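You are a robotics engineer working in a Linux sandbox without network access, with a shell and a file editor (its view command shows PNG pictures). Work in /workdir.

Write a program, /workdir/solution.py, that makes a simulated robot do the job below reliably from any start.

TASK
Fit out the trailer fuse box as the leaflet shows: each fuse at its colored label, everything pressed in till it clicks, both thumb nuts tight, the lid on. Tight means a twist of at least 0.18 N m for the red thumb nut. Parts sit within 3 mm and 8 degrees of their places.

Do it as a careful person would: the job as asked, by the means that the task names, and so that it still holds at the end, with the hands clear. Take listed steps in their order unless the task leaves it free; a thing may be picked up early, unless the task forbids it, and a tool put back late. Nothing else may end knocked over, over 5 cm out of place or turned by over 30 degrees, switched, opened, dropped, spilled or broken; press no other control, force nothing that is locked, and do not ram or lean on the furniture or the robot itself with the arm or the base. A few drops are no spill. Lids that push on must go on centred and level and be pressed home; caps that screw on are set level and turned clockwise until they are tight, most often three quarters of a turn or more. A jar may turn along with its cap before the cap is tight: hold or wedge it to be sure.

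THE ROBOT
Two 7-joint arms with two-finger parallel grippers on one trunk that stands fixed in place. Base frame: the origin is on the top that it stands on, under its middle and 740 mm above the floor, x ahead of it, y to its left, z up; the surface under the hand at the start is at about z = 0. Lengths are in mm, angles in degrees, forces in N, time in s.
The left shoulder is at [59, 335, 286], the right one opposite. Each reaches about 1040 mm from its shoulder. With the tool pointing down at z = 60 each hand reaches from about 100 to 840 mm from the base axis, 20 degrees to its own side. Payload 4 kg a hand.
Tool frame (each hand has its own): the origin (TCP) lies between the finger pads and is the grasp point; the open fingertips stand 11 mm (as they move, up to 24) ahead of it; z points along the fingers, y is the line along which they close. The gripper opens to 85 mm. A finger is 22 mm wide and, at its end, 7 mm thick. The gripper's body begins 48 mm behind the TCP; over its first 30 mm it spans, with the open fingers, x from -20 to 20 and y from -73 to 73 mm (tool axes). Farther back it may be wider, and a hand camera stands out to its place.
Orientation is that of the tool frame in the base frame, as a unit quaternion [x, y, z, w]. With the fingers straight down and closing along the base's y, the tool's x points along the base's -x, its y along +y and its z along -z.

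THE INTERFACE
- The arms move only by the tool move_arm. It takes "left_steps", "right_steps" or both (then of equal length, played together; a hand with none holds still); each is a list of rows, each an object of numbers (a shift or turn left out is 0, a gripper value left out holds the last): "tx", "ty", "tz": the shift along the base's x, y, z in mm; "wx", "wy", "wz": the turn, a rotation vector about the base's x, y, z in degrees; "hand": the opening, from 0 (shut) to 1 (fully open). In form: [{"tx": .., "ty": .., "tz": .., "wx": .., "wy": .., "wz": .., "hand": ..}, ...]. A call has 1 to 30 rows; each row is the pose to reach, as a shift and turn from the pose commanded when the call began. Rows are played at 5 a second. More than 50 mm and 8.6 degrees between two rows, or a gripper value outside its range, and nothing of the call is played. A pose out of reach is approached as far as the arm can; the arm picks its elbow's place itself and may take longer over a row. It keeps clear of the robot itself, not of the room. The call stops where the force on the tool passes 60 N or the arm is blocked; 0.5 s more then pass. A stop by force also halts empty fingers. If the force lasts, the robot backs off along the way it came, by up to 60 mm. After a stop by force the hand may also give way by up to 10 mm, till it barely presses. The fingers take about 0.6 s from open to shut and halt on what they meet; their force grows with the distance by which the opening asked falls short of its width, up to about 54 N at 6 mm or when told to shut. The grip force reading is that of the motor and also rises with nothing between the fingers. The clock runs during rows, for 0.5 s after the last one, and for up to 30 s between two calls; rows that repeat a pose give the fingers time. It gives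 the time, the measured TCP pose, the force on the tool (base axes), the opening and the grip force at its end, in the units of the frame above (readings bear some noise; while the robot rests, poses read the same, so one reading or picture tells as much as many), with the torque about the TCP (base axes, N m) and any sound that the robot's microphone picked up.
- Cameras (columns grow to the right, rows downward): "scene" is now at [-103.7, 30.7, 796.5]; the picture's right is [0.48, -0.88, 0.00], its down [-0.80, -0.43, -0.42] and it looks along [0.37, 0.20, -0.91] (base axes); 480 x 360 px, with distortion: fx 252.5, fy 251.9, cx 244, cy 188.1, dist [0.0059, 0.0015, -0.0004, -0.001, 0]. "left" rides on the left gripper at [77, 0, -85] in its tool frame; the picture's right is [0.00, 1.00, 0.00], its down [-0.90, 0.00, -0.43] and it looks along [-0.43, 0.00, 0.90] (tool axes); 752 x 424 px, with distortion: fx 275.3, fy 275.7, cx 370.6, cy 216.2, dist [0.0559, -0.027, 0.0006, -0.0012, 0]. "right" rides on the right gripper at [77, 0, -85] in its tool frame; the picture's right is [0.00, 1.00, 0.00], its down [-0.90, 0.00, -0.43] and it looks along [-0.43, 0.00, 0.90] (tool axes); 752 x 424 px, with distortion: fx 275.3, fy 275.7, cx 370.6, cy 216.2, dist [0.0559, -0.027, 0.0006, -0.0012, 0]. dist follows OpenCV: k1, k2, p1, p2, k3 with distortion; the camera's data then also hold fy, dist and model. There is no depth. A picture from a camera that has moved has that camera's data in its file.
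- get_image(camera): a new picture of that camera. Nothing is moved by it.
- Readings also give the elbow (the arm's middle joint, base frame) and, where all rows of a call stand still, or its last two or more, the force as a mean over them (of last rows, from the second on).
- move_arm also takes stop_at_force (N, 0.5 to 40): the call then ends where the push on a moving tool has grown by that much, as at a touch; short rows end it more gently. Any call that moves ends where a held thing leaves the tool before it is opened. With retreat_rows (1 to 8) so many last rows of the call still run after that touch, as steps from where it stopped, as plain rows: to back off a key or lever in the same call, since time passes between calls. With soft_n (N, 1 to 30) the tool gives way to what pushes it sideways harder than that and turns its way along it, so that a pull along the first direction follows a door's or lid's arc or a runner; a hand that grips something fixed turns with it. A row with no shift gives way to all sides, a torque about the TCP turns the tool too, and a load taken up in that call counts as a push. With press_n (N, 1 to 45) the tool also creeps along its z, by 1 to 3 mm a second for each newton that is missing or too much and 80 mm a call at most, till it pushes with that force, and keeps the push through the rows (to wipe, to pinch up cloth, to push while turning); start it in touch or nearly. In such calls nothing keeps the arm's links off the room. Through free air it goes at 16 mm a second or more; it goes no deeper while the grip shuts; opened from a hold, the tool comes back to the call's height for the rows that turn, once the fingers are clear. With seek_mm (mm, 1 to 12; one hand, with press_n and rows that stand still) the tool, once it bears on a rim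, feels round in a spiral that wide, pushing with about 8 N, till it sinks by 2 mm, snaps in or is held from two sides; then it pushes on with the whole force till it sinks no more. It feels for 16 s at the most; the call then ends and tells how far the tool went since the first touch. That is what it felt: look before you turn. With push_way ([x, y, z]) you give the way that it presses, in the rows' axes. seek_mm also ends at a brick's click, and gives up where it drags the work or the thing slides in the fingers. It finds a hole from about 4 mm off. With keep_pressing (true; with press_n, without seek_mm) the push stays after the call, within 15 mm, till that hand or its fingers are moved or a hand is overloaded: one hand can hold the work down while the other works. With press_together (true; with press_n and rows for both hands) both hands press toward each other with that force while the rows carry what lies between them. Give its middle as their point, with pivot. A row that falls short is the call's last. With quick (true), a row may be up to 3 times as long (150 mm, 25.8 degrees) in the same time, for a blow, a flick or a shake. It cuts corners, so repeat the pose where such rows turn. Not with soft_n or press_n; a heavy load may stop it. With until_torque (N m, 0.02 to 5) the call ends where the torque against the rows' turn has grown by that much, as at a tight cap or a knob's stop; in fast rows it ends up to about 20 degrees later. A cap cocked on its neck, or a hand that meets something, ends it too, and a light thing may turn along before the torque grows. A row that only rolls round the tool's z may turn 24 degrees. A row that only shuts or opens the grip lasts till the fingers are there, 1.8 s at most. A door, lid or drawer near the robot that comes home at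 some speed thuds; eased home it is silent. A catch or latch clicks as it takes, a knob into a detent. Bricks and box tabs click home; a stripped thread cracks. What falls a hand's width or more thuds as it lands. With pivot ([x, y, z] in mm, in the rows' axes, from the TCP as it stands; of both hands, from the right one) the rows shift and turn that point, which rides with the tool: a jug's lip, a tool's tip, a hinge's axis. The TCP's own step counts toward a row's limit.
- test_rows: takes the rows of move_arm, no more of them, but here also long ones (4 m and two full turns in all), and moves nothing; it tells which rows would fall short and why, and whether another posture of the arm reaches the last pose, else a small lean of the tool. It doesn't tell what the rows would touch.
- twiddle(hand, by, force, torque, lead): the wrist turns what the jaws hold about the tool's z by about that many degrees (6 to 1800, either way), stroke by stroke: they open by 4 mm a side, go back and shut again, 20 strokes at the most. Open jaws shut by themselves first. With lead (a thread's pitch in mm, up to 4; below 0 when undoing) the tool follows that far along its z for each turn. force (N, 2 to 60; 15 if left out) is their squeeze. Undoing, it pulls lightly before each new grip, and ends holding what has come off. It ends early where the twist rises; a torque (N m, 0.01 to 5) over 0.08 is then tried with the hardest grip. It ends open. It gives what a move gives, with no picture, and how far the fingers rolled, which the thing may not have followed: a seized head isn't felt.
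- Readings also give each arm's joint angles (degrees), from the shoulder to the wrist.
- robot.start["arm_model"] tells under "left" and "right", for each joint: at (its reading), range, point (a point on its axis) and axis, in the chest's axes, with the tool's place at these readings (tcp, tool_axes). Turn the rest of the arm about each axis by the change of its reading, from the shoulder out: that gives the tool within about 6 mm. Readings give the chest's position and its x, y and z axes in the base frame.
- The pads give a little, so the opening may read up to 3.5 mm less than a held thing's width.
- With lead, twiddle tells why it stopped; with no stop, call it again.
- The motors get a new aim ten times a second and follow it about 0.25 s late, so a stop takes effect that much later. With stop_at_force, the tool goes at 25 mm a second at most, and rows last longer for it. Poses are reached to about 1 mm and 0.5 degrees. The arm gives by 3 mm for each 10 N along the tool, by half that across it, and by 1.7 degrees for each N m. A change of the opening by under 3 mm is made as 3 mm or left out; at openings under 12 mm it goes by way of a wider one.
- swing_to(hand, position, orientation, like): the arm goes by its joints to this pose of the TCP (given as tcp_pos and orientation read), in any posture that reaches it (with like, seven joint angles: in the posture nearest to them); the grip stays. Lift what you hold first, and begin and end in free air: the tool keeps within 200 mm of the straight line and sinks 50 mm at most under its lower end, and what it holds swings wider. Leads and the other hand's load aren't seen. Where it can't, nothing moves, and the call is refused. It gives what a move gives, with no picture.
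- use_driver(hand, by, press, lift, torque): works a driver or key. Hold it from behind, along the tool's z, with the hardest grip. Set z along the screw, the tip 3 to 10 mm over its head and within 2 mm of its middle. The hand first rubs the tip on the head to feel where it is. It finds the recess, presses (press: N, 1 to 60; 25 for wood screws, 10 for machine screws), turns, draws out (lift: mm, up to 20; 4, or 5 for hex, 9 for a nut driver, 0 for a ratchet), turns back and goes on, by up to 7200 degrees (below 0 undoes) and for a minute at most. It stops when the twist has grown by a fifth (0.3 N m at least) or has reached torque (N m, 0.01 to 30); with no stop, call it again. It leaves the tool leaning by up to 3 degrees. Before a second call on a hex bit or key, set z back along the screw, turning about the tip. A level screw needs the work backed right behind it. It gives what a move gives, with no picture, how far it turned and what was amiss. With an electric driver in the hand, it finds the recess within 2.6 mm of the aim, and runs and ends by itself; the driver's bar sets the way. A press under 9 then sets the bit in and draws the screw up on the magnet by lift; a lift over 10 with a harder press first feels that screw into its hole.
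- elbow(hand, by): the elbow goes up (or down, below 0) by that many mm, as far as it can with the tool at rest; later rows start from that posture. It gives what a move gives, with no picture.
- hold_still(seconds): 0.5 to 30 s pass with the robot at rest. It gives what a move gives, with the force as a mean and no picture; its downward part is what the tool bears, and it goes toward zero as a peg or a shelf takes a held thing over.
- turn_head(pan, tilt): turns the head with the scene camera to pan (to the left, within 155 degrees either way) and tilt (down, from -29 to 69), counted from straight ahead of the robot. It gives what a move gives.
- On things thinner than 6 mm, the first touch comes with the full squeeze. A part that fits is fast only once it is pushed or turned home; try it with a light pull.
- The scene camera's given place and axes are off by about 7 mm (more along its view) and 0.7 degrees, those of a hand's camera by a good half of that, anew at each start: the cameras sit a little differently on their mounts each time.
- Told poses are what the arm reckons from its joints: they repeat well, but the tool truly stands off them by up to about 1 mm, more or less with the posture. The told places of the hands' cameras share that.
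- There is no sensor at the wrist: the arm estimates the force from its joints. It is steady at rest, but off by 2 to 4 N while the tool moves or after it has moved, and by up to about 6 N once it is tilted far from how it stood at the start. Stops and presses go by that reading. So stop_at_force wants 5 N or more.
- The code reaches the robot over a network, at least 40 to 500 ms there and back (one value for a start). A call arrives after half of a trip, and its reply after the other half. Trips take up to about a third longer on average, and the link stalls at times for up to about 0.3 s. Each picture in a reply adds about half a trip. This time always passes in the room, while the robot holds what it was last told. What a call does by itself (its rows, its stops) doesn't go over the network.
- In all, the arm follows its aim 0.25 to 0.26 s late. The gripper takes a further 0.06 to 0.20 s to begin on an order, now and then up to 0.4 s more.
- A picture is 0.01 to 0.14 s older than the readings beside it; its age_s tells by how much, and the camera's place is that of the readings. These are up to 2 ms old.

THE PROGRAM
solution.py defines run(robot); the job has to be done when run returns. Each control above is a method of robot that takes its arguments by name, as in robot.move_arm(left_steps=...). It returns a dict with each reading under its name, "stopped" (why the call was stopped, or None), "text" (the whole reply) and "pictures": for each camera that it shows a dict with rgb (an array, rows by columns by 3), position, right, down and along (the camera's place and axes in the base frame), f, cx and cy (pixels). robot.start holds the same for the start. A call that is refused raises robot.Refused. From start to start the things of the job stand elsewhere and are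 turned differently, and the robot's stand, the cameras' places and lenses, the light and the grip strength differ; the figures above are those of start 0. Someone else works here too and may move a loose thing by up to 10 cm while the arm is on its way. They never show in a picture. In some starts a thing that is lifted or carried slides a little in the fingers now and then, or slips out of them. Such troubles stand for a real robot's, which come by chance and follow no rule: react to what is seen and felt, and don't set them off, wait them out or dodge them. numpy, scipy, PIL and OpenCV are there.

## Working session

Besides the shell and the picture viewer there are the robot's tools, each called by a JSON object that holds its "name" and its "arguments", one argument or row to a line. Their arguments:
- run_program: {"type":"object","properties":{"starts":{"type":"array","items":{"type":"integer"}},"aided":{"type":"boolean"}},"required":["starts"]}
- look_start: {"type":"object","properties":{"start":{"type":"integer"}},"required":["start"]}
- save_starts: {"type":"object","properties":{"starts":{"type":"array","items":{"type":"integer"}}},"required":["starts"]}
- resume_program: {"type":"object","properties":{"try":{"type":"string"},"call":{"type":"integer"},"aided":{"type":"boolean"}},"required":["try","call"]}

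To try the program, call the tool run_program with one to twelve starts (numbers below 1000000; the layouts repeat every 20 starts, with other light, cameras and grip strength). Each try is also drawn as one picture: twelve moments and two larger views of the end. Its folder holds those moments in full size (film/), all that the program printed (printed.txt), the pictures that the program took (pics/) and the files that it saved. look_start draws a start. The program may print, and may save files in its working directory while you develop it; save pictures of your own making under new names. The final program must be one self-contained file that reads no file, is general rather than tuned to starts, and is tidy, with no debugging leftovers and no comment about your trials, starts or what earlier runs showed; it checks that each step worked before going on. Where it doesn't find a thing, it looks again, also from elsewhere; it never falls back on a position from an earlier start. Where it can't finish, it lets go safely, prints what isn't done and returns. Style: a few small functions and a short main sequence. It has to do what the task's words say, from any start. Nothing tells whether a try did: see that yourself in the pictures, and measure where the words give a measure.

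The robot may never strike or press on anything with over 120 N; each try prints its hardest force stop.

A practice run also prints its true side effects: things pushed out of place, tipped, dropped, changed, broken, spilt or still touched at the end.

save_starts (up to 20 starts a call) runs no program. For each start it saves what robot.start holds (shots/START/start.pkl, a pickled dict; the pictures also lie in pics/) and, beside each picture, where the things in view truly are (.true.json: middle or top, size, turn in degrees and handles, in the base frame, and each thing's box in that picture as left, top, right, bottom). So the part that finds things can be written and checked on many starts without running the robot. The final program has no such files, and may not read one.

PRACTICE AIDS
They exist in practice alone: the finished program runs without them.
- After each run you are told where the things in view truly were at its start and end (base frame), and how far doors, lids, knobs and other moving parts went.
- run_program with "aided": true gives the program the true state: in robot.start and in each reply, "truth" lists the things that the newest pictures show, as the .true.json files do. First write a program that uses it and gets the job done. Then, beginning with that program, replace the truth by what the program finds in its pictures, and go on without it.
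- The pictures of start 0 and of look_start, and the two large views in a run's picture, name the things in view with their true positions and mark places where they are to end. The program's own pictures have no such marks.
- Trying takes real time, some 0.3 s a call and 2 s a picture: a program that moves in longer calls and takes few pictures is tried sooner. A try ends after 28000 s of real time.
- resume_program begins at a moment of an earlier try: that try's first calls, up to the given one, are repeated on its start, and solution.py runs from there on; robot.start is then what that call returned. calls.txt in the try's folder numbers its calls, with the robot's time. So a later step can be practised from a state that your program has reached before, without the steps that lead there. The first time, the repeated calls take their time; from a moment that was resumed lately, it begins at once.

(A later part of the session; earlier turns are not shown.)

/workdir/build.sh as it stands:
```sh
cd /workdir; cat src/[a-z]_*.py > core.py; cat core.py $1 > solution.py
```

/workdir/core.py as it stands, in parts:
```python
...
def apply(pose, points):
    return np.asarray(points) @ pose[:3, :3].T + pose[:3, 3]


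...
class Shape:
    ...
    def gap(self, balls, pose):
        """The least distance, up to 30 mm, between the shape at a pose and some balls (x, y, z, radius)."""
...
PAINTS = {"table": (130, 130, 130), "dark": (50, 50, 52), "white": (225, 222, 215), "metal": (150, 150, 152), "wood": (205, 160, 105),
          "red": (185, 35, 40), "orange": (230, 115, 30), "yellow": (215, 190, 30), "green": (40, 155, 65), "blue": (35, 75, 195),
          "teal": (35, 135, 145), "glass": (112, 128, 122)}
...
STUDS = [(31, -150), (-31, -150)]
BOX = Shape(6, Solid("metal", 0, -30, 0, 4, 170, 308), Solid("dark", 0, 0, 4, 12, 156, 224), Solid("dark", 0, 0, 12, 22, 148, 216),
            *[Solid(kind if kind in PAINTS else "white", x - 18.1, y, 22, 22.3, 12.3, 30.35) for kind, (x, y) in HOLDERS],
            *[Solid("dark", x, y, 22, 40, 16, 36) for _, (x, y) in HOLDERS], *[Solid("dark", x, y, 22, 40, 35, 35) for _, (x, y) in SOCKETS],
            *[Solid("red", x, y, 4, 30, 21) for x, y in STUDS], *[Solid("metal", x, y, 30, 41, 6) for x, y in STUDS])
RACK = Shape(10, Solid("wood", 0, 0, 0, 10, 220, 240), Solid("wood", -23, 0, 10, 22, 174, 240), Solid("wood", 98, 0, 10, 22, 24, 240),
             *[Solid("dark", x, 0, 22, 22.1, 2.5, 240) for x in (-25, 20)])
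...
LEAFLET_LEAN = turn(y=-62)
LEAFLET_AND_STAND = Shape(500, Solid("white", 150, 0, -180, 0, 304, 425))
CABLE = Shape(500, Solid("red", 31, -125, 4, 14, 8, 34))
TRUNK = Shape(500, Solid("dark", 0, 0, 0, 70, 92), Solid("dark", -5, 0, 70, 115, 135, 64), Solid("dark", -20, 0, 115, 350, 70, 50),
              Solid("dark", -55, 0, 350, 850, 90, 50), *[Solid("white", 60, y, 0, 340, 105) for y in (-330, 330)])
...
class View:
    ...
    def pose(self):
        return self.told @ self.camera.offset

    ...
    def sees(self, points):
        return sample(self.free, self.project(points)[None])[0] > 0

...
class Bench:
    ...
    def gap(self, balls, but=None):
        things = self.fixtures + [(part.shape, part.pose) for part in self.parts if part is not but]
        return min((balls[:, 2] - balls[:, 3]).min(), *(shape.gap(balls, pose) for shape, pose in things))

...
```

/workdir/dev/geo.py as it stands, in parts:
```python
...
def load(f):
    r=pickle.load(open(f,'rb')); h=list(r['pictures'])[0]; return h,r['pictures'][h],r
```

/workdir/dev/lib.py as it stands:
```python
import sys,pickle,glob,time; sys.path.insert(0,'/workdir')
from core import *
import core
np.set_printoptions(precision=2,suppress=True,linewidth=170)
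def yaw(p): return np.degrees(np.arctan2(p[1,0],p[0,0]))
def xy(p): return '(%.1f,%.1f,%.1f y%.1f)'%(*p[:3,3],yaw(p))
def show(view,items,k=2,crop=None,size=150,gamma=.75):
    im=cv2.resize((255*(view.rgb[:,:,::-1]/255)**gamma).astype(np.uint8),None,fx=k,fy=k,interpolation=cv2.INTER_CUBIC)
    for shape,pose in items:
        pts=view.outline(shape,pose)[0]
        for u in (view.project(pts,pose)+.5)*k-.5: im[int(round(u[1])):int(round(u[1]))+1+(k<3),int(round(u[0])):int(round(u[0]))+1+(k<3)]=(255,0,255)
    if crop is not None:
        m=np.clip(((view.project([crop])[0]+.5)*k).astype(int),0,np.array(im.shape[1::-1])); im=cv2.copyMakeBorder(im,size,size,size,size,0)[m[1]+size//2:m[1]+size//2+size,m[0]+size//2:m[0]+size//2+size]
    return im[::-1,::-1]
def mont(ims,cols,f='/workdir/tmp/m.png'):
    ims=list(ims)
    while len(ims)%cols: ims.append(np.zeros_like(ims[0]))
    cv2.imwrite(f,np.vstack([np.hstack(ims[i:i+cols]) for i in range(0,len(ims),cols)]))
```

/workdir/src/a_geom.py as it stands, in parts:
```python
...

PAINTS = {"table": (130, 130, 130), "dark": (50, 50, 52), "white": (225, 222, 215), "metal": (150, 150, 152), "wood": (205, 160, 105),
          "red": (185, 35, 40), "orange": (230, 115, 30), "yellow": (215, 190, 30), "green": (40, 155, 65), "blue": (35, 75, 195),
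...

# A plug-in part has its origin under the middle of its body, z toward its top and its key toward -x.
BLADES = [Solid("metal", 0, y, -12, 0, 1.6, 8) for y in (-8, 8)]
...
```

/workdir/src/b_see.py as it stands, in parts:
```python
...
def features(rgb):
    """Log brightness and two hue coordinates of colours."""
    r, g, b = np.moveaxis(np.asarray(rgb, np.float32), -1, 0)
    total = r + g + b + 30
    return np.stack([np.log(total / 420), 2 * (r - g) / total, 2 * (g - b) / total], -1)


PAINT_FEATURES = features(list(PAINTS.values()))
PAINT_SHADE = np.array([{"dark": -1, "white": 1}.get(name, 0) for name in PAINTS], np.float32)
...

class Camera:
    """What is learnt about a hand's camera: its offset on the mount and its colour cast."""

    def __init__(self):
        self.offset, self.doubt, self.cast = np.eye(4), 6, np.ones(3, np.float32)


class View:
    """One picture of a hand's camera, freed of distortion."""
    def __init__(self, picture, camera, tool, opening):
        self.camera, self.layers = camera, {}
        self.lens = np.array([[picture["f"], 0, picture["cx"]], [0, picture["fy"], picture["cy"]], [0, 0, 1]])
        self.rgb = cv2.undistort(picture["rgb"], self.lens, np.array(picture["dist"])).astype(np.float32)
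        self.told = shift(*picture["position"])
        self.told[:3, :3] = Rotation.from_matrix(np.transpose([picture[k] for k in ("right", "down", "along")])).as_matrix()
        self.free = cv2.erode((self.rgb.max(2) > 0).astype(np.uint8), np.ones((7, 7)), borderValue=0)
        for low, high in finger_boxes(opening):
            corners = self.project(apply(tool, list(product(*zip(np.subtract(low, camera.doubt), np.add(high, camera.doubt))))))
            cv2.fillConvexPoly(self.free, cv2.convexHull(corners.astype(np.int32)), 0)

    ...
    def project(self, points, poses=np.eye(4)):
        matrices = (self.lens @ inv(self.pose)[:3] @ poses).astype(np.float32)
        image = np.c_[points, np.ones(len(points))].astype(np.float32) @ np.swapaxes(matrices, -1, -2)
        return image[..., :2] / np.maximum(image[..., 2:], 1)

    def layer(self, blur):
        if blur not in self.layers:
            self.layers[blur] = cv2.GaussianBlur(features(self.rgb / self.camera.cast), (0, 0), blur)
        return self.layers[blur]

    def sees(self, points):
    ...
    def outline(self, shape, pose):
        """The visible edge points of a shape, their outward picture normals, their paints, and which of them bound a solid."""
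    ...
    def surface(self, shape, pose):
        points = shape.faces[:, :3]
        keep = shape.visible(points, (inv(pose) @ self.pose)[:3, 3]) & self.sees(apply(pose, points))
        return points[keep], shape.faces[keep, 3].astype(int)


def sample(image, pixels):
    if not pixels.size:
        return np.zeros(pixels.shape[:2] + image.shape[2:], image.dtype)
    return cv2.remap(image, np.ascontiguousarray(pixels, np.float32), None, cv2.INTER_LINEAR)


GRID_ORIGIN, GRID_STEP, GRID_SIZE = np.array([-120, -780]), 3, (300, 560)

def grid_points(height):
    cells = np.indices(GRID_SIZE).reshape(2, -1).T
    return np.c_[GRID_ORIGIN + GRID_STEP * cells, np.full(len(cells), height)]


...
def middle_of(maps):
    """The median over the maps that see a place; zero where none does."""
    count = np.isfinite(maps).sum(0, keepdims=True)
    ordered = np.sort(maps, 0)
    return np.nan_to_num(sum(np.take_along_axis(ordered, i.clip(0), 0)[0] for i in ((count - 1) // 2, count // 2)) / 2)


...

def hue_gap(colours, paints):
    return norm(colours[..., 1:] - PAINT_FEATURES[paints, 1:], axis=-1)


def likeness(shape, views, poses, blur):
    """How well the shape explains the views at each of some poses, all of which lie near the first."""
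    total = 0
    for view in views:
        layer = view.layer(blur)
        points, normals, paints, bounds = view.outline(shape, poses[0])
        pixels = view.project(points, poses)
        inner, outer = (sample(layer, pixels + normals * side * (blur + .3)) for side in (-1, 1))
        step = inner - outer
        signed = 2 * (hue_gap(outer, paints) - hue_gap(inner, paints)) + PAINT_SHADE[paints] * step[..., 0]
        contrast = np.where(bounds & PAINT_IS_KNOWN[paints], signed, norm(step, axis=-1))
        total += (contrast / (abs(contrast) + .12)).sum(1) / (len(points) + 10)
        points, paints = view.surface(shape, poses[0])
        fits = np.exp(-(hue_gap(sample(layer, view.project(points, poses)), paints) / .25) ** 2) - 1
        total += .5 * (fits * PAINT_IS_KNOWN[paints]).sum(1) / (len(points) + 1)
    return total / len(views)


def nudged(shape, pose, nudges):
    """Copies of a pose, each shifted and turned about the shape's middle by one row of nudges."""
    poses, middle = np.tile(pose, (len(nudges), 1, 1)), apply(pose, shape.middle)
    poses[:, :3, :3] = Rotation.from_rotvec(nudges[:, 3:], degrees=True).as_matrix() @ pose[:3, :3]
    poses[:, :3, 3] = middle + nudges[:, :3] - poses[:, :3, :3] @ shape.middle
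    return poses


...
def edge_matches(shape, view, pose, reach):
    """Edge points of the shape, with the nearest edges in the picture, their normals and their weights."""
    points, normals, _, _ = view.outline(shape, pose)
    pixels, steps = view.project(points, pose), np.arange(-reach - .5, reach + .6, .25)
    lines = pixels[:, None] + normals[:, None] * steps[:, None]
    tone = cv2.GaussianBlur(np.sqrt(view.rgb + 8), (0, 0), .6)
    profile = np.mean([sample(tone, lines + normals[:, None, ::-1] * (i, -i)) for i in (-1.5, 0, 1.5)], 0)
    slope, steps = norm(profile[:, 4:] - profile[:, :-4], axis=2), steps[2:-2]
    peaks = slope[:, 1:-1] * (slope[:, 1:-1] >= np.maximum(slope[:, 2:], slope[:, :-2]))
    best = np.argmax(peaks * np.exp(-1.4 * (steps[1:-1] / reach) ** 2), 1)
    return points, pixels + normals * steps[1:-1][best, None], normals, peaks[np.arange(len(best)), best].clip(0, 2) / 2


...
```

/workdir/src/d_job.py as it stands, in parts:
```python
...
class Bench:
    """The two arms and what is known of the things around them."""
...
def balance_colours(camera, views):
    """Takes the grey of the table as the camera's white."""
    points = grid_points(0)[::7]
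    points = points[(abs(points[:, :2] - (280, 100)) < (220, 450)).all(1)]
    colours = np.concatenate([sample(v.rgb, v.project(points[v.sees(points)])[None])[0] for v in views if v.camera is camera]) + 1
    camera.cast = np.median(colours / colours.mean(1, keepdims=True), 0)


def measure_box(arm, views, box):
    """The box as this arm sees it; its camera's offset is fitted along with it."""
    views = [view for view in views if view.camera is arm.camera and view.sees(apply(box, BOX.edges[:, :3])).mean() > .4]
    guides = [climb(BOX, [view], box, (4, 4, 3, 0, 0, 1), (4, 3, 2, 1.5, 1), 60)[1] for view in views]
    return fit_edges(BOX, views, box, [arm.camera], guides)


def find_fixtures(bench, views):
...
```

```bash
cd /workdir && ls -la runs/013_start2 runs/013_start1 | head -40; tail -5 runs/013_start2/log.txt; tail -3 runs/013_start2/printed.txt; tail -3 runs/013_start2/calls.txt; du -sh runs; df -h /workdir | tail -1; cat /sys/fs/cgroup/memory.events 2>/dev/null
```

```text
runs/013_start1:
total 31464
drwxr-xr-x  4 agent agent     4096 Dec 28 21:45 .
drwxr-xr-x 38 agent agent     4096 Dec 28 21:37 ..
-rw-r--r--  1 agent agent     1357 Jan  1  1970 calls.txt
-rw-r--r--  1 agent agent 30706572 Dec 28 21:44 data.pk
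drwxr-xr-x  2 agent agent     4096 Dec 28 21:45 film
-rw-r--r--  1 agent agent  1441596 Jan  1  1970 film.png
-rw-r--r--  1 agent agent     6114 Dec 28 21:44 log.txt
drwxr-xr-x  2 agent agent     4096 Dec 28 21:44 pics
-rw-r--r--  1 agent agent        0 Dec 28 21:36 printed.txt
-rw-r--r--  1 agent agent    34262 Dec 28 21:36 solution.py

runs/013_start2:
total 1456
drwxr-xr-x  4 agent agent    4096 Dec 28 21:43 .
drwxr-xr-x 38 agent agent    4096 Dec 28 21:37 ..
-rw-r--r--  1 agent agent     598 Jan  1  1970 calls.txt
drwxr-xr-x  2 agent agent    4096 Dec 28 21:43 film
-rw-r--r--  1 agent agent 1426512 Jan  1  1970 film.png
-rw-r--r--  1 agent agent    2856 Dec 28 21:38 log.txt
drwxr-xr-x  2 agent agent    4096 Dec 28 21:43 pics
-rw-r--r--  1 agent agent       0 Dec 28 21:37 printed.txt
-rw-r--r--  1 agent agent   34262 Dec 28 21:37 solution.py
  left 98.5 (290.0,600.0,330.0 y-10.0) err [-0.1  0.2  0.4  0.1 -0.  -0.1] sw 1 [-50.   6.   0.  95.   0.  78.  60.] [-46.   6.   4.  96.  -0.  78.  60.]
  right 104.2 (355.0,238.0,170.0 y140.0) err [-0.1  0.8  0.  -0.1  0.  -0.1] sw -4 [63. 52. -0. 50.  0. 78. 77.] [62. 52. -2. 49.  2. 78. 76.]
  right 110.4 (355.0,238.0,170.0 y40.0) err [ 0.2 -0.2  0.1  0.1  0.3 -0.2] sw -2 [ 63.  52.  -0.  50.  -0.  78. -23.] [ 62.  52.   0.  50.  -0.  78. -22.]
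  right 116.6 (355.0,238.0,170.0 y-60.0) err [-0.2 -0.5 -0.1  0.3 -0.  -0. ] sw -0 [  63.   52.   -0.   50.   -0.   78. -123.] [  63.   52.    2.   50.   -2.   78. -121.]
right (349.9,270.7,0.0 y0.1) [2.01, 3.23, 7.15, -0.22, 0.36, -0.26]
29 110.6 s get_image
30 116.6 s swing_to
31 116.8 s get_image
1.2G	runs
/dev/vda        252G  2.6G   79G   4% /
```

```bash
cd /workdir/dev && cat > t2.py <<'E'
from lib import *
d=pickle.load(open('../runs/013_start1/data.pk','rb'))
for e in d: print(e['tag'],e['side'],xy(e['tool']),len(e['truth']))
th={}
for e in d:
    for t in e['truth']: th[t['name'],tuple(t['centre'])]=t
for k,t in th.items(): print(t)
E
python t2.py
```

```text
survey left (329.5,149.9,380.4 y-89.8) 16
survey left (329.9,150.3,379.8 y89.9) 16
survey left (330.2,450.4,380.1 y89.9) 16
survey left (329.9,450.0,379.6 y-90.0) 16
survey right (329.6,-149.7,380.3 y90.3) 16
survey right (329.7,-149.8,380.2 y-89.7) 16
survey right (329.9,-450.2,380.4 y-90.0) 16
survey right (329.9,-449.9,380.0 y89.9) 16
cal left (252.5,241.0,169.4 y-60.0) 16
cal left (252.7,241.5,170.0 y39.8) 16
cal left (252.9,241.2,169.8 y-159.9) 16
cal right (252.4,241.3,169.8 y180.0) 16
cal right (252.8,241.2,170.1 y80.2) 16
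cal right (252.9,241.4,170.1 y-20.1) 16
('plug-in relay', (320.0, -240.0, 14.0)) right (319.7,-240.4,129.6 y-40.2) 16
('plug-in relay', (320.0, -240.0, 14.0)) right (320.0,-239.8,129.6 y59.8) 16
('rack', (np.float64(285.0229204312594), np.float64(-112.58298820892591), np.float64(1.7763568394002505e-15))) right (284.4,-112.7,129.6 y59.9) 16
('rack', (np.float64(285.0229204312594), np.float64(-112.58298820892591), np.float64(1.7763568394002505e-15))) right (284.8,-112.7,129.4 y-40.2) 16
('rack', (np.float64(206.9296452476507), np.float64(-66.74151821616536), np.float64(1.7763568394002505e-15))) right (206.4,-67.1,129.8 y-20.2) 16
('rack', (np.float64(206.9296452476507), np.float64(-66.74151821616536), np.float64(1.7763568394002505e-15))) right (206.4,-66.7,129.6 y80.0) 16
('orange blade fuse', (252.0, 117.0, 9.0)) left (251.4,117.1,130.1 y-60.1) 16
('orange blade fuse', (252.0, 117.0, 9.0)) left (252.0,117.2,129.7 y39.7) 16
('orange blade fuse', (392.0, 140.0, 5.0)) left (392.0,140.4,130.2 y40.1) 16
('orange blade fuse', (392.0, 140.0, 5.0)) left (391.7,139.9,129.8 y-60.1) 16
('turn signal flasher', (151.0, -185.0, 14.0)) left (150.5,-184.6,129.8 y-100.0) 16
('turn signal flasher', (151.0, -185.0, 14.0)) left (150.7,-184.9,129.6 y0.1) 16
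('plug-in relay', (129.0, 74.0, 14.0)) left (129.1,73.9,130.5 y-39.9) 16
('plug-in relay', (129.0, 74.0, 14.0)) left (129.6,74.1,129.7 y-139.9) 16
('plug-in relay', (302.0, 87.0, 18.0)) left (302.0,87.7,129.5 y-120.0) 16
('plug-in relay', (302.0, 87.0, 18.0)) left (301.7,87.2,129.6 y-20.1) 16
('lid', (np.float64(237.5), np.float64(555.5), np.float64(0.0))) left (237.2,555.5,170.2 y-19.8) 16
('lid', (np.float64(237.5), np.float64(555.5), np.float64(0.0))) left (237.5,555.6,170.3 y79.9) 16
{'name': 'main fuse', 'centre': [207.0, -10.0, 29.0], 'size': [22.0, 82.0, 13.0], 'yaw': 0.0, 'tilt': 0, 'foot_top_z': [22.0, 35.0]}
{'name': 'green blade fuse', 'centre': [260.0, -116.0, 27.0], 'size': [29.0, 9.0, 33.0], 'yaw': -90.0, 'tilt': 0, 'foot_top_z': [10.0, 43.0]}
{'name': 'yellow blade fuse', 'centre': [305.0, -70.0, 27.0], 'size': [29.0, 9.0, 33.0], 'yaw': -90.0, 'tilt': 0, 'foot_top_z': [10.0, 43.0]}
{'name': 'circuit breaker', 'centre': [305.0, -162.0, 32.0], 'size': [29.0, 9.0, 43.0], 'yaw': -90.0, 'tilt': 0, 'foot_top_z': [10.0, 53.0]}
{'name': 'orange blade fuse', 'centre': [252.0, 117.0, 9.0], 'size': [29.0, 9.0, 33.0], 'yaw': 0.0, 'tilt': 90, 'foot_top_z': [4.0, 13.0]}
{'name': 'blue blade fuse', 'centre': [305.0, -24.0, 27.0], 'size': [29.0, 9.0, 33.0], 'yaw': -90.0, 'tilt': 0, 'foot_top_z': [10.0, 43.0]}
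{'name': 'red blade fuse', 'centre': [260.0, -24.0, 27.0], 'size': [29.0, 9.0, 33.0], 'yaw': -90.0, 'tilt': 0, 'foot_top_z': [10.0, 43.0]}
{'name': 'orange blade fuse', 'centre': [392.0, 140.0, 5.0], 'size': [29.0, 9.0, 33.0], 'yaw': 152.0, 'tilt': 90, 'foot_top_z': [0.0, 9.0]}
{'name': 'yellow blade fuse', 'centre': [260.0, -70.0, 27.0], 'size': [29.0, 9.0, 33.0], 'yaw': -90.0, 'tilt': 0, 'foot_top_z': [10.0, 43.0]}
{'name': 'green blade fuse', 'centre': [305.0, -116.0, 27.0], 'size': [29.0, 9.0, 33.0], 'yaw': -90.0, 'tilt': 0, 'foot_top_z': [10.0, 43.0]}
{'name': 'circuit breaker', 'centre': [260.0, -162.0, 32.0], 'size': [29.0, 9.0, 43.0], 'yaw': -90.0, 'tilt': 0, 'foot_top_z': [10.0, 53.0]}
{'name': 'plug-in relay', 'centre': [320.0, -240.0, 14.0], 'size': [28.0, 31.0, 39.0], 'yaw': 127.0, 'tilt': 90, 'foot_top_z': [0.0, 28.0]}
{'name': 'turn signal flasher', 'centre': [151.0, -185.0, 14.0], 'size': [28.0, 31.0, 43.0], 'yaw': -76.0, 'tilt': 91, 'foot_top_z': [0.0, 28.0]}
{'name': 'plug-in relay', 'centre': [129.0, 74.0, 14.0], 'size': [28.0, 31.0, 39.0], 'yaw': -33.0, 'tilt': 90, 'foot_top_z': [0.0, 28.0]}
{'name': 'plug-in relay', 'centre': [302.0, 87.0, 18.0], 'size': [28.0, 31.0, 39.0], 'yaw': 87.0, 'tilt': 90, 'foot_top_z': [4.0, 32.0]}
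{'name': 'red thumb nut', 'centre': [207.0, -100.0, 32.0], 'size': [27.0, 27.0, 19.0], 'yaw': -90.0, 'tilt': 0, 'foot_top_z': [22.0, 41.0]}
```

```bash
cd /workdir && python - <<'E'
import re
p='src/b_see.py'; s=open(p).read()
s=s.replace("""        self.camera, self.layers = camera, {}
""","""        self.camera = camera
""")
s=s.replace("np.array(picture[\"dist\"])).astype(np.float32)","np.array(picture[\"dist\"]))")
s=s.replace("""    def layer(self, blur):
        if blur not in self.layers:
            self.layers[blur] = cv2.GaussianBlur(features(self.rgb / self.camera.cast), (0, 0), blur)
        return self.layers[blur]
""","""    @lru_cache(16)
    def layer(self, blur):
        return cv2.GaussianBlur(features(self.rgb / self.camera.cast), (0, 0), blur)
""")
s=s.replace("np.sqrt(view.rgb + 8)","np.sqrt(view.rgb + np.float32(8))")
open(p,'w').write(s)
p='src/d_job.py'; s=open(p).read()
s=s.replace("for v in views if v.camera is camera]) + 1","for v in views if v.camera is camera]) + np.float32(1)")
open(p,'w').write(s)
E
sh build.sh "rec.py exp2.py"; cd dev; cat >> lib.py <<'E'
import os
class R: start=pickle.load(open('/workdir/shots/0/start.pkl','rb'))
RUNS={int(f.split('start')[1].split('/')[0]):f for f in sorted(glob.glob('/workdir/runs/01[2-9]_start*/data.pk'))}
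def load(s,fresh=False):
    d=pickle.load(open(RUNS[s],'rb')); b=Bench(R); cams={a.side:a.camera for a in b.arms}; G={}; th={}
    for e in d:
        cams[e['side']].doubt=6 if e['tag'] in('survey','cal') else 2
        G.setdefault(e['tag'],[]).append(View(e['pic'],cams[e['side']],e['tool'],e['opening']))
        for t in e['truth']: th[t['name'],tuple(t['centre'])]=t
    V=G.pop('survey'); C=G.pop('cal')
    for c in cams.values(): balance_colours(c,V)
    f=f'/workdir/dev/cache_{s}.pk'
    if fresh or not os.path.exists(f):
        find_fixtures(b,V)
        for a in b.arms: a.box=measure_box(a,V+C,b.box)
        pickle.dump((b.rack,b.fixtures[-1][1],[(a.box,a.camera.offset) for a in b.arms]),open(f,'wb'))
    b.rack,b.leaflet,k=pickle.load(open(f,'rb'))
    for a,(bx,o) in zip(b.arms,k): a.box=bx; a.camera.offset=o
    b.box=b.arms[0].box; b.fixtures=[(TRUNK,np.eye(4)),(BOX,b.box),(CABLE,b.box),(RACK,b.rack),(LEAFLET_AND_STAND,b.leaflet)]
    return b,V,C,G,list(th.values())
def kind_of(t):
    n=t['name']
    for k in ('main fuse','nut','lid','flasher','relay','breaker','red','orange','yellow','green','blue'):
        if k in n: return k
E
cat > t3.py <<'E'
from lib import *
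ims=[]
for s in (1,4,19):
    b,V,C,G,T=load(s); pts=grid_points(12); M=[]
    for v in V:
        px=v.project(pts).reshape(*GRID_SIZE,2); l=sample(v.rgb/v.camera.cast,px).astype(np.float32); l[sample(v.free,px)==0]=np.nan; M.append(l)
    im=middle_of(np.array(M)).clip(0,255).astype(np.uint8)[::-1,::-1,::-1]; ims.append(cv2.resize(im,None,fx=1.6,fy=1.6))
mont(ims,1)
E
python t3.py
```

```text
(no output)
```

View /workdir/tmp/m.png

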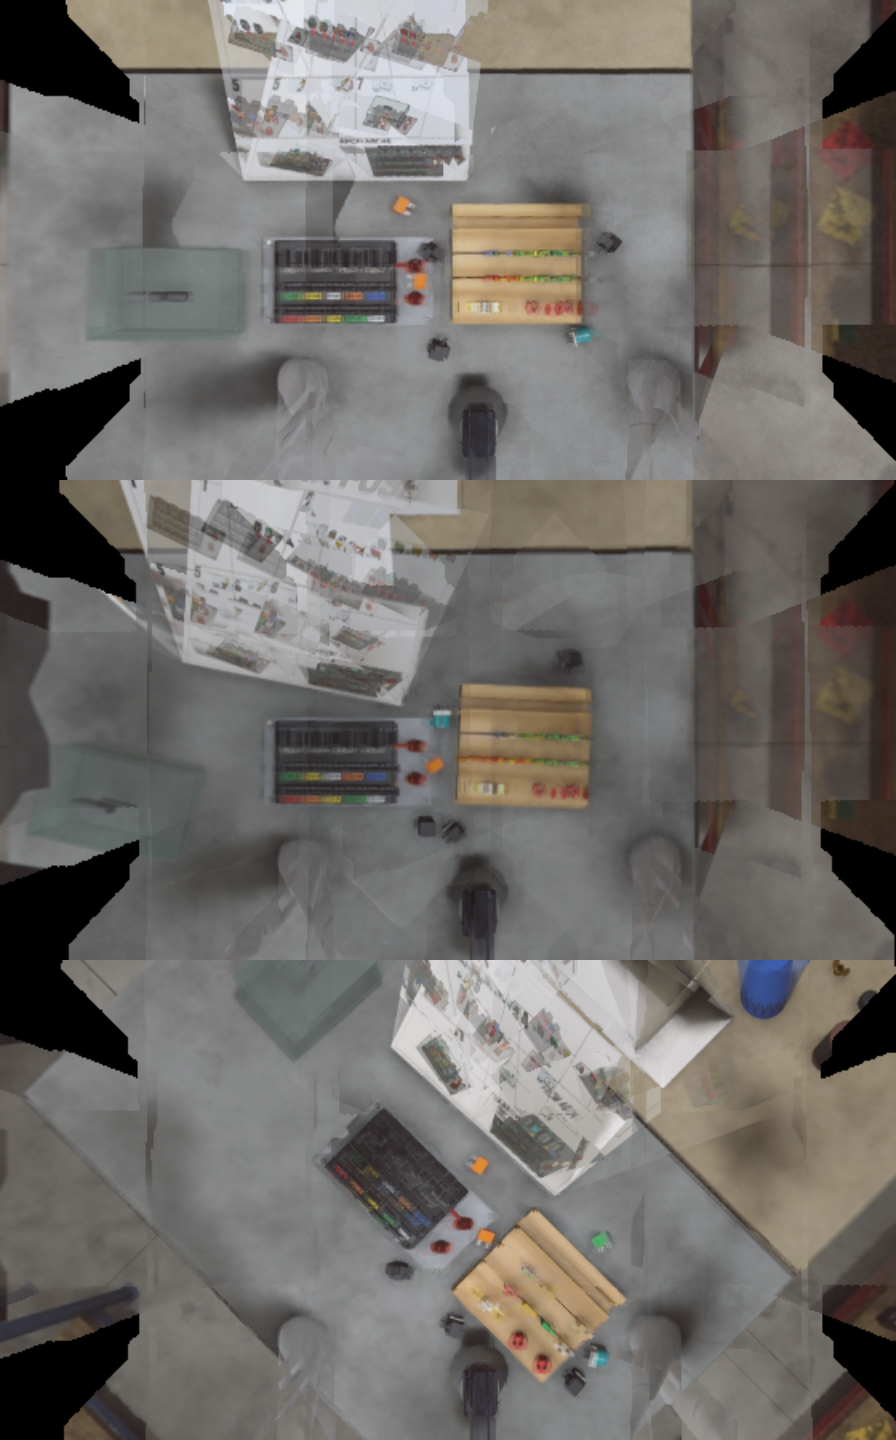

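```bash
cd /workdir/dev && cat > t4.py <<'E'
from lib import *
F={}
for s in RUNS:
    b,V,C,G,T=load(s); A=V+C+[v for g in G.values() for v in g]
    for t in T:
        k=kind_of(t); c=np.array([*t['centre'][:2],t['foot_top_z'][1]])
        if k=='nut': c[0]+=8
        if k=='flasher':c[2]-=3
        for v in A:
            d=v.pose[:3,3]-c
            if v.sees([c])[0] and norm(d)<300 and d[2]/norm(d)>.8:
                pts=grid_points(0)[::13]; pts=pts[(abs(pts[:,:2]-(280,100))<(220,450)).all(1)]; tb=np.median(sample(v.layer(1),v.project(pts[v.sees(pts)])[None])[0][:,0])
                f=sample(v.layer(1),v.project([c])[None])[0,0]; F.setdefault(k+('_l' if t['tilt']>20 else ''),[]).append([*f,f[0]-tb])
    for k,p in(('wood',apply(b.rack,(45,0,22))),('block',apply(b.box,(47,0,22))),('post',apply(b.box,(-31,-157,30)))):
        for v in A:
            d=v.pose[:3,3]-p
            if v.sees([p])[0] and norm(d)<300 and d[2]/norm(d)>.9: F.setdefault(k,[]).append([*sample(v.layer(1),v.project([p])[None])[0,0],0])
for k,f in sorted(F.items()):
    f=np.array(f); print('%-10s'%k,len(f),np.median(f,0),np.percentile(f,10,0),np.percentile(f,90,0), features(PAINTS.get(k.split('_')[0],(0,0,0))))
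E
time python t4.py
```

```text
block      55 [-0.94  0.08 -0.02  0.  ] [-1.15  0.02 -0.03  0.  ] [-0.56  0.11 -0.01  0.  ] [-2.64  0.    0.  ]
blue       28 [-0.13 -0.11 -0.34 -0.07] [-0.44 -0.14 -0.39 -0.37] [ 0.13 -0.08 -0.27  0.16] [-0.23 -0.24 -0.72]
blue_l     35 [-0.14 -0.14 -0.49  0.01] [-0.63 -0.24 -0.52 -0.47] [ 0.14 -0.07 -0.34  0.38] [-0.23 -0.24 -0.72]
breaker    82 [-0.48  0.03 -0.01   nan] [-0.89  0.01 -0.02   nan] [-0.15  0.08  0.     nan] [-2.64  0.    0.  ]
flasher_l  38 [-0.11 -0.22 -0.02   nan] [-0.48 -0.35 -0.04   nan] [ 0.31 -0.04  0.02   nan] [-2.64  0.    0.  ]
green      94 [-0.38 -0.26  0.25   nan] [-0.89 -0.37  0.16   nan] [ 0.01 -0.17  0.31   nan] [-0.37 -0.79  0.62]
green_l    9 [-0.68 -0.39  0.38 -0.6 ] [-0.87 -0.52  0.33 -0.7 ] [-0.4  -0.32  0.47 -0.21] [-0.37 -0.79  0.62]
lid        2 [-0.21  0.   -0.02 -0.28] [-0.36 -0.   -0.02 -0.41] [-0.06  0.   -0.02 -0.15] [-2.64  0.    0.  ]
main fuse  54 [0.03 0.03 0.04 0.12] [-0.44  0.01  0.01 -0.39] [0.33 0.05 0.08 0.44] [-2.64  0.    0.  ]
nut        55 [-0.26  0.6   0.01   nan] [-0.61  0.45 -0.     nan] [0.01 0.66 0.02  nan] [-2.64  0.    0.  ]
orange     20 [-0.04  0.34  0.21  0.03] [-0.4   0.07  0.03 -0.21] [0.21 0.39 0.25 0.4 ] [-0.04  0.57  0.42]
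orange_l   115 [-0.04  0.41  0.32  0.08] [-0.45  0.25  0.18 -0.29] [0.21 0.54 0.42 0.29] [-0.04  0.57  0.42]
post       28 [-0.04  0.28  0.01  0.  ] [-0.82  0.19 -0.    0.  ] [0.09 0.48 0.06 0.  ] [-2.64  0.    0.  ]
red        59 [-0.31  0.5   0.   -0.24] [-0.73  0.28 -0.01 -0.63] [-0.09  0.57  0.01  0.07] [-0.37  1.03 -0.03]
relay_l    165 [-0.63  0.03 -0.02   nan] [-1.04  0.01 -0.03   nan] [-0.28  0.09 -0.01   nan] [-2.64  0.    0.  ]
wood       34 [-0.35  0.18  0.17  0.  ] [-0.69  0.11  0.15  0.  ] [0.18 0.19 0.2  0.  ] [0.17 0.18 0.22]
yellow     110 [-0.15  0.09  0.42 -0.11] [-0.53  0.05  0.28 -0.48] [0.12 0.13 0.49 0.24] [0.1  0.11 0.69]
yellow_l   4 [-0.41  0.14  0.42 -0.11] [-0.68  0.13  0.3  -0.44] [-0.22  0.15  0.54  0.01] [0.1  0.11 0.69]
numpy/_core/fromnumeric.py:3860: RuntimeWarning: Mean of empty slice.
  return _methods._mean(a, axis=axis, dtype=dtype,
numpy/_core/_methods.py:144: RuntimeWarning: invalid value encountered in divide
  ret = ret.dtype.type(ret / rcount)

real	1m8.411s
user	1m17.316s
sys	0m1.116s
```

```bash
cd /workdir && python - <<'E'
p='src/a_geom.py'; s=open(p).read()
i=s.index('PAINTS = {'); j=s.index('# A plug-in part')
s=s[:i]+'''PAINTS = {"table": (130, 130, 130), "dark": (56, 53, 55), "white": (215, 213, 208), "metal": (150, 150, 152), "wood": (185, 147, 111),
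          "red": (190, 80, 80), "orange": (215, 125, 60), "yellow": (179, 156, 55), "green": (71, 125, 75), "blue": (68, 96, 185),
          "teal": (73, 136, 142), "glass": (112, 128, 122)}

'''+s[j:]
open(p,'w').write(s)
E
sh build.sh "rec.py exp2.py"; cd dev; cat > t5.py <<'E'
from lib import *
ims={}
for s in (3,5,6,7,8,9,11,12):
    b,V,C,G,T=load(s)
    for tag,g in G.items():
        k=kind_of(dict(name=tag[0]))
        if k and k!='lid': ims.setdefault(k if k in('relay','flasher') else 'f',[]).append(np.hstack([show(v,[],2,tag[1],130,1) for v in g[:2]]))
mont(ims['relay'][::2][:12]+ims['flasher'][:4]+ims['f'][::2][:8],4)
E
time python t5.py
```

```text
real	0m4.053s
user	0m4.361s
sys	0m0.600s
```

View /workdir/tmp/m.png

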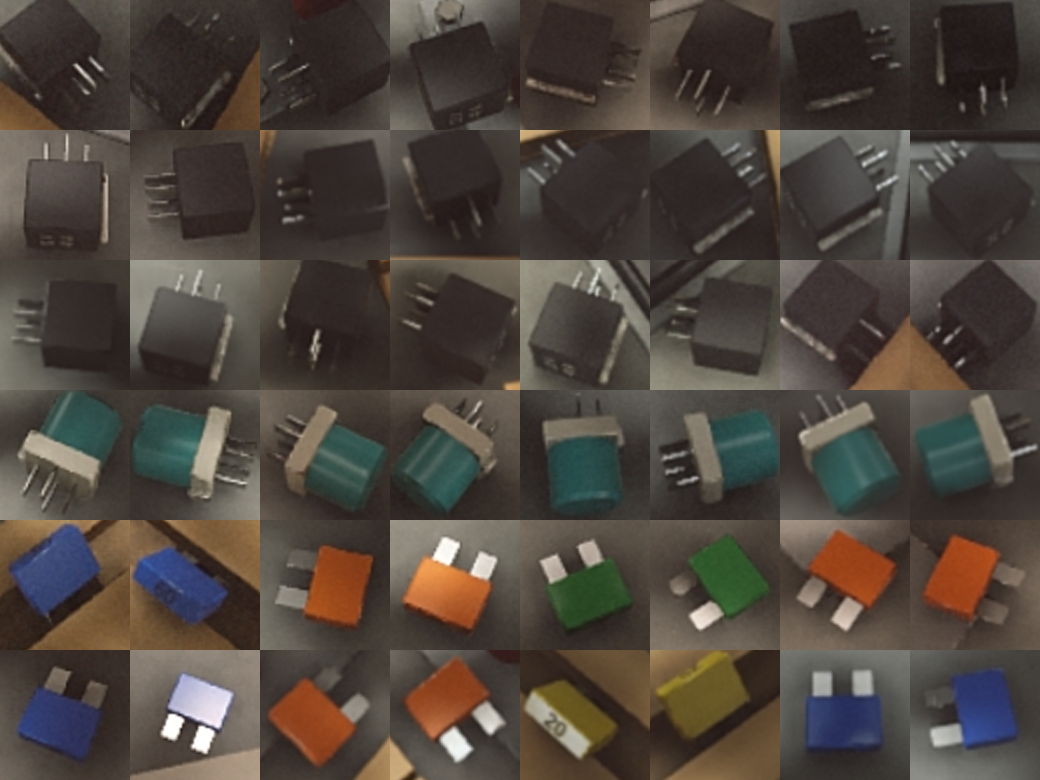

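```bash
cd /workdir && python - <<'E'
p='src/b_see.py'; s=open(p).read()
i=s.index('PAINT_FEATURES ='); j=s.index('class Camera')
s=s[:i]+'''PAINT_HUES = features(list(PAINTS.values()))[:, 1:]
PAINT_SHADES = np.array([{"dark": -1, "white": 1}.get(name, 0) for name in PAINTS], np.float32)
PAINT_WAYS = np.c_[PAINT_SHADES, 2 * PAINT_HUES / np.maximum(norm(PAINT_HUES, axis=1, keepdims=True), .25)]
PAINT_IS_KNOWN = np.array([name != "metal" for name in PAINTS])


'''+s[j:]
s=s.replace("GRID_ORIGIN, GRID_STEP, GRID_SIZE = np.array([-120, -780]), 3, (300, 560)","GRID_ORIGIN, GRID_STEP, GRID_SIZE = np.array([-150, -720]), 3, (360, 560)")
i=s.index('def hue_gap'); j=s.index('def nudged')
s=s[:i]+'''def hue_gap(colours, paints):
    """How far colours lie from paints, which may look somewhat paler or richer."""
    hues = PAINT_HUES[paints]
    richness = (colours[..., 1:] * hues).sum(-1, keepdims=True) / ((hues ** 2).sum(-1, keepdims=True) + 1e-4)
    return norm(colours[..., 1:] - richness.clip(.8, 1.8) * hues, axis=-1)


def likeness(shape, views, poses, blur):
    """How well the shape explains the views at each of some poses, all of which lie near the first."""
    total = 0
    for view in views:
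        layer = view.layer(blur)
        points, normals, paints, bounds = view.outline(shape, poses[0])
        pixels = view.project(points, poses)
        step = sample(layer, pixels - normals * (blur + .3)) - sample(layer, pixels + normals * (blur + .3))
        contrast = np.where(bounds & PAINT_IS_KNOWN[paints], np.einsum("pnk,nk->pn", step, PAINT_WAYS[paints]), np.sqrt(np.einsum("pnk,pnk->pn", step, step)))
        total += (contrast / (abs(contrast) + .12)).sum(1) / (len(points) + 10)
        points, paints = view.surface(shape, poses[0])
        fits = np.exp(-(hue_gap(sample(layer, view.project(points, poses)), paints) / .2) ** 2) - 1
        total += .5 * (fits * PAINT_IS_KNOWN[paints]).sum(1) / (len(points) + 1)
    return total / len(views)


'''+s[j:]
s+='''

def stand_out(view, paint):
    """A picture of how strongly each pixel shows the paint."""
    layer, way = view.layer(.7), PAINT_WAYS[list(PAINTS).index(paint)] / 2
    if paint == "dark":
        return -layer[..., 0] / 2
    return layer @ way - 1.5 * abs(layer @ np.float32([0, way[2], -way[1]]))


def patches(views, paint, heights):
    """Small patches of a paint on which the views agree: (strength, point), the strongest first."""
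    pictures, levels = [stand_out(view, paint) for view in views], []
    for height in heights:
        maps = []
        for view, picture in zip(views, pictures):
            pixels = view.project(grid_points(height)).reshape(*GRID_SIZE, 2)
            seen = sample(view.free, pixels) > 0
            patch = cv2.morphologyEx(np.where(seen, sample(picture, pixels), 9), cv2.MORPH_TOPHAT, cv2.getStructuringElement(cv2.MORPH_ELLIPSE, (17, 17)))
            maps.append(np.where(seen, patch, np.nan))
        levels.append(cv2.GaussianBlur(middle_of(np.array(maps)), (0, 0), 2))
    best = np.max(levels, 0)
    peaks = np.argwhere((best == cv2.dilate(best, np.ones((9, 9)))) & (best > .05))
    found = [(best[i, j], np.r_[GRID_ORIGIN + GRID_STEP * np.array([i, j]), heights[np.argmax([level[i, j] for level in levels])]]) for i, j in peaks]
    return sorted(found, key=lambda patch: -patch[0])
'''
open(p,'w').write(s)
E
sh build.sh "rec.py exp2.py"; cd dev; cat > t6.py <<'E'
from lib import *
for s in RUNS:
    b,V,C,G,T=load(s); t0=time.time(); out=[]
    for k,paint in dict(relay='dark',flasher='teal',red='red',orange='orange',yellow='yellow',green='green',blue='blue').items():
        P=patches(V,paint,(8,20,32))
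        def ok(p):
            q=apply(inv(b.box),p); l=apply(inv(b.leaflet@inv(LEAFLET_LEAN)),p)
            return -230<q[0]<330 and -640<q[1]<500 and not(abs(q[0])<76 and abs(q[1])<110) and TRUNK.gap(np.array([[*p,0]]),np.eye(4))>8 and not(l[0]>-5 and abs(l[1])<215) and min(norm(q[:2]-st) for st in STUDS)>12
        P=[p for p in P if ok(p[1])]; tr=[np.array(t['centre']) for t in T if kind_of(t)==k or k=='red' and kind_of(t)=='nut']; o=''
        hit=set()
        for st,p in P[:len(tr)+2]:
            d=[norm((c-p)[:2]) for c in tr]+[99]
            if min(d)<18: o+=' %.2f(%d,%d)'%(st,min(d),p[2]-tr[np.argmin(d)][2]); hit.add(np.argmin(d))
            else: o+=' X%.2f'%st+(str(apply(inv(b.box),p)[:2].round().astype(int).tolist()).replace(' ','') if len(hit)<len(tr) else '')
        out.append(k[:3]+o+(' MISS' if len(hit)<len(tr) else ''))
    print(s,'|'.join(out))
print(time.time()-t0)
E
time python t6.py
```

```text
0 rel 0.35(8,-6) 0.32(14,-6) X0.28[-43,-432] X0.28[152,-382] X0.27[155,-400] MISS|fla X0.42[35,-340] X0.34[-43,-279] 0.33(12,6)|red 0.64(1,0) X0.61[-43,-429] X0.57[32,-376] X0.50[-52,-399] MISS|ora X0.44[23,-385] 0.23(7,3) 0.20(2,-7) X0.17|yel X0.32[-40,-402] 0.27(2,5) 0.24(2,5) X0.14|gre 0.40(2,5) 0.38(2,5) X0.31 X0.26|blu X0.39[-7,-379] 0.38(6,3) X0.38
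19 rel 0.42(2,-6) X0.42[-21,-482] 0.39(12,-6) X0.36[-40,-429] X0.36[26,-478] MISS|fla X0.42[37,-340] 0.33(11,6) X0.32|red X0.64[-42,-431] 0.61(1,0) 0.51(2,5) X0.38|ora 0.42(6,1) 0.41(7,3) X0.24 X0.15|yel X0.54[-27,-395] X0.36[32,-293] 0.27(2,5) 0.24(6,5)|gre 0.48(1,5) 0.46(6,3) X0.35 X0.31|blu X0.64[-29,-393] 0.42(2,5) X0.34
1 rel 0.40(10,-6) 0.35(11,-10) X0.33[56,-204] 0.30(9,-6) X0.27|fla X0.42[35,-339] X0.35[-43,-279] X0.31[-4,-189] MISS|red 0.65(1,0) X0.63[-43,-429] X0.57[32,-366] X0.52[-52,-399] MISS|ora 0.41(6,-1) X0.36[23,-384] 0.32(4,3) X0.18|yel X0.33[26,-291] X0.30[-43,-402] 0.26(2,5) 0.24(2,5)|gre 0.38(2,5) 0.37(2,5) X0.31 X0.28|blu X0.40[-7,-378] X0.39[-40,-402] X0.37[32,-366] MISS
11 rel 0.30(3,-6) 0.30(10,-6) 0.29(12,1) X0.23 X0.22|fla X0.34[-44,-280] X0.31[52,-208] 0.29(12,6)|red X0.65[-44,-430] 0.63(1,0) X0.54[28,-382] X0.50[-44,-397] MISS|ora X0.54[40,-385] 0.24(6,-1) 0.19(8,-7) X0.14|yel 0.39(6,3) X0.36[28,-295] X0.30[-41,-400] 0.23(2,5)|gre 0.44(4,5) 0.43(4,5) X0.31 X0.29|blu 0.38(3,5) X0.36 X0.36
12 rel 0.39(9,-6) 0.33(7,-10) X0.31[1,-531] X0.30[-29,-123] X0.30[28,-123] MISS|fla X0.36[-71,-342] 0.33(8,18) X0.27|red 0.53(2,0) X0.51[-41,-492] X0.49[19,-426] 0.39(3,5)|ora X0.45[19,-435] X0.26[13,-396] 0.24(10,3) 0.20(3,5)|yel X0.36[1,-342] 0.25(3,5) 0.25(6,5) X0.24|gre 0.40(3,5) 0.37(6,5) X0.28 X0.27|blu 0.40(3,5) X0.31 X0.30
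3 rel X0.37[-41,-208] 0.33(3,-6) 0.33(7,-10) 0.33(12,-6) X0.24|fla X0.42[37,-340] X0.35[-41,-280] 0.34(13,6)|red 0.62(2,0) X0.62[-42,-430] X0.47[-44,-400] X0.39[31,-349] MISS|ora 0.28(8,3) 0.27(7,1) X0.22 X0.14|yel X0.29[-41,-403] 0.27(2,5) 0.25(2,5) X0.15|gre 0.60(8,3) 0.42(1,5) X0.28 X0.25|blu 0.61(3,0) X0.40 X0.35
4 rel 0.34(12,-6) X0.34[78,-226] 0.31(8,-6) 0.24(3,-6) X0.23|fla X0.37[33,-352] X0.37[-6,-217] X0.35[-42,-292] MISS|red 0.62(1,0) X0.57[-51,-442] X0.55[27,-388] X0.42[-57,-412] MISS|ora 0.44(7,-1) X0.37[18,-397] 0.23(3,5) X0.15|yel X0.31[27,-307] X0.29[-48,-415] 0.26(1,5) 0.25(2,5)|gre X0.45[12,-166] X0.41[-12,-163] 0.39(3,5) 0.38(2,5)|blu X0.49[9,-166] X0.46[-12,-163] 0.37(0,5)
5 rel 0.36(0,-9) 0.30(14,6) 0.30(15,-6) X0.29 X0.29|fla X0.41[34,-340] X0.38[-41,-280] X0.35[83,-199] MISS|red 0.66(1,0) X0.62[-44,-430] X0.52[-44,-403] 0.41(1,5)|ora 0.39(4,-4) 0.34(6,-1) X0.23 X0.15|yel X0.29[-41,-400] 0.24(3,5) 0.24(4,5) X0.17|gre 0.61(6,3) X0.47[-10,-136] 0.41(2,5) X0.30|blu 0.64(5,-1) X0.46 X0.40
6 rel 0.37(13,-6) 0.33(4,-6) 0.28(4,-6) X0.27 X0.24|fla X0.41[34,-337] X0.38[-5,-166] 0.35(10,6)|red 0.64(1,0) X0.63[-44,-430] X0.59[31,-379] X0.56[-44,-397] MISS|ora X0.50[40,-388] 0.44(5,3) 0.42(5,3) X0.15|yel X0.30[-41,-400] 0.28(2,5) 0.28(2,5) X0.22|gre X0.53[-2,-163] 0.45(4,5) 0.45(1,5) X0.30|blu X0.60[-2,-163] 0.44(6,3) X0.37
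7 rel 0.28(8,-6) 0.25(15,18) X0.24[164,-192] X0.22[170,-363] X0.22[245,189] MISS|fla 0.37(11,6) X0.36 X0.34|red 0.64(1,0) X0.61[-43,-429] X0.58[32,-378] X0.50[-43,-399] MISS|ora X0.52[41,-384] 0.41(8,3) 0.38(8,1) X0.15|yel X0.35[26,-294] X0.29[-40,-402] 0.29(2,5) 0.28(2,5)|gre 0.48(1,5) 0.48(1,5) X0.30 X0.27|blu 0.43(0,5) X0.35 X0.34
8 rel 0.29(11,-6) 0.29(2,-6) X0.28[-29,-125] X0.28[-92,-500] X0.26[13,-344] MISS|fla X0.35[-137,-365] 0.31(10,5) X0.29|red 0.54(2,0) X0.54[-95,-512] 0.43(4,5) X0.33|ora 0.47(5,3) 0.45(4,3) X0.36 X0.14|yel 0.38(7,1) X0.29[-98,-479] 0.23(8,5) X0.19|gre X0.43[10,-164] 0.36(7,5) 0.35(9,5) X0.27|blu X0.46[10,-167] 0.42(4,3) X0.31
9 rel 0.45(14,-6) X0.30[116,-360] X0.28[-28,-126] X0.27[29,-123] 0.27(16,-6) MISS|fla X0.35[35,-339] X0.35[-40,-282] 0.33(7,-6)|red 0.52(10,-12) 0.50(1,0) 0.37(2,5) X0.31 X0.30|ora 0.39(4,2) X0.21[80,-354] 0.20(3,-7) X0.18|yel 0.24(4,5) 0.23(4,5) X0.22 X0.14|gre 0.71(4,1) 0.33(6,5) X0.33 X0.25|blu 0.36(5,3) X0.36 X0.33
2.0520613193511963
real	0m29.820s
user	0m54.833s
sys	0m1.218s
```

```bash
cd /workdir && sed -i 's|    return layer @ way - 1.5 \* abs(layer @ np.float32(\[0, way\[2\], -way\[1\]\]))|    return (layer @ way - 1.5 * abs(layer @ np.float32([0, way[2], -way[1]]))).clip(0)|' src/b_see.py && sh build.sh "rec.py exp2.py"; cd dev; cat > t7.py <<'E'
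from lib import *
ims=[]
for s in (0,19,12,7,8,9):
    b,V,C,G,T=load(s); pts=grid_points(22); M=[]
    for v in V:
        px=v.project(pts).reshape(*GRID_SIZE,2); l=sample(v.rgb/v.camera.cast,px).astype(np.float32); l[sample(v.free,px)==0]=np.nan; M.append(l)
    im=np.ascontiguousarray((255*(middle_of(np.array(M)).clip(0,255)/255)**.7).astype(np.uint8)); im=cv2.resize(im,None,fx=2,fy=2)
    g=lambda p:tuple(((np.array(p[:2])-GRID_ORIGIN)/1.5).astype(int)[::-1].tolist())
    for st,p in patches(V,'dark',(8,20,32)):
        if st>.17: cv2.circle(im,g(p),2,(255,255,0),-1)
    for t in T:
        if kind_of(t)=='relay': cv2.circle(im,g(t['centre']),18,(255,0,255),1)
    ims.append(im[90:440,240:780][::-1,::-1,::-1])
mont(ims,2)
E
python t7.py
```

```text
(no output)
```

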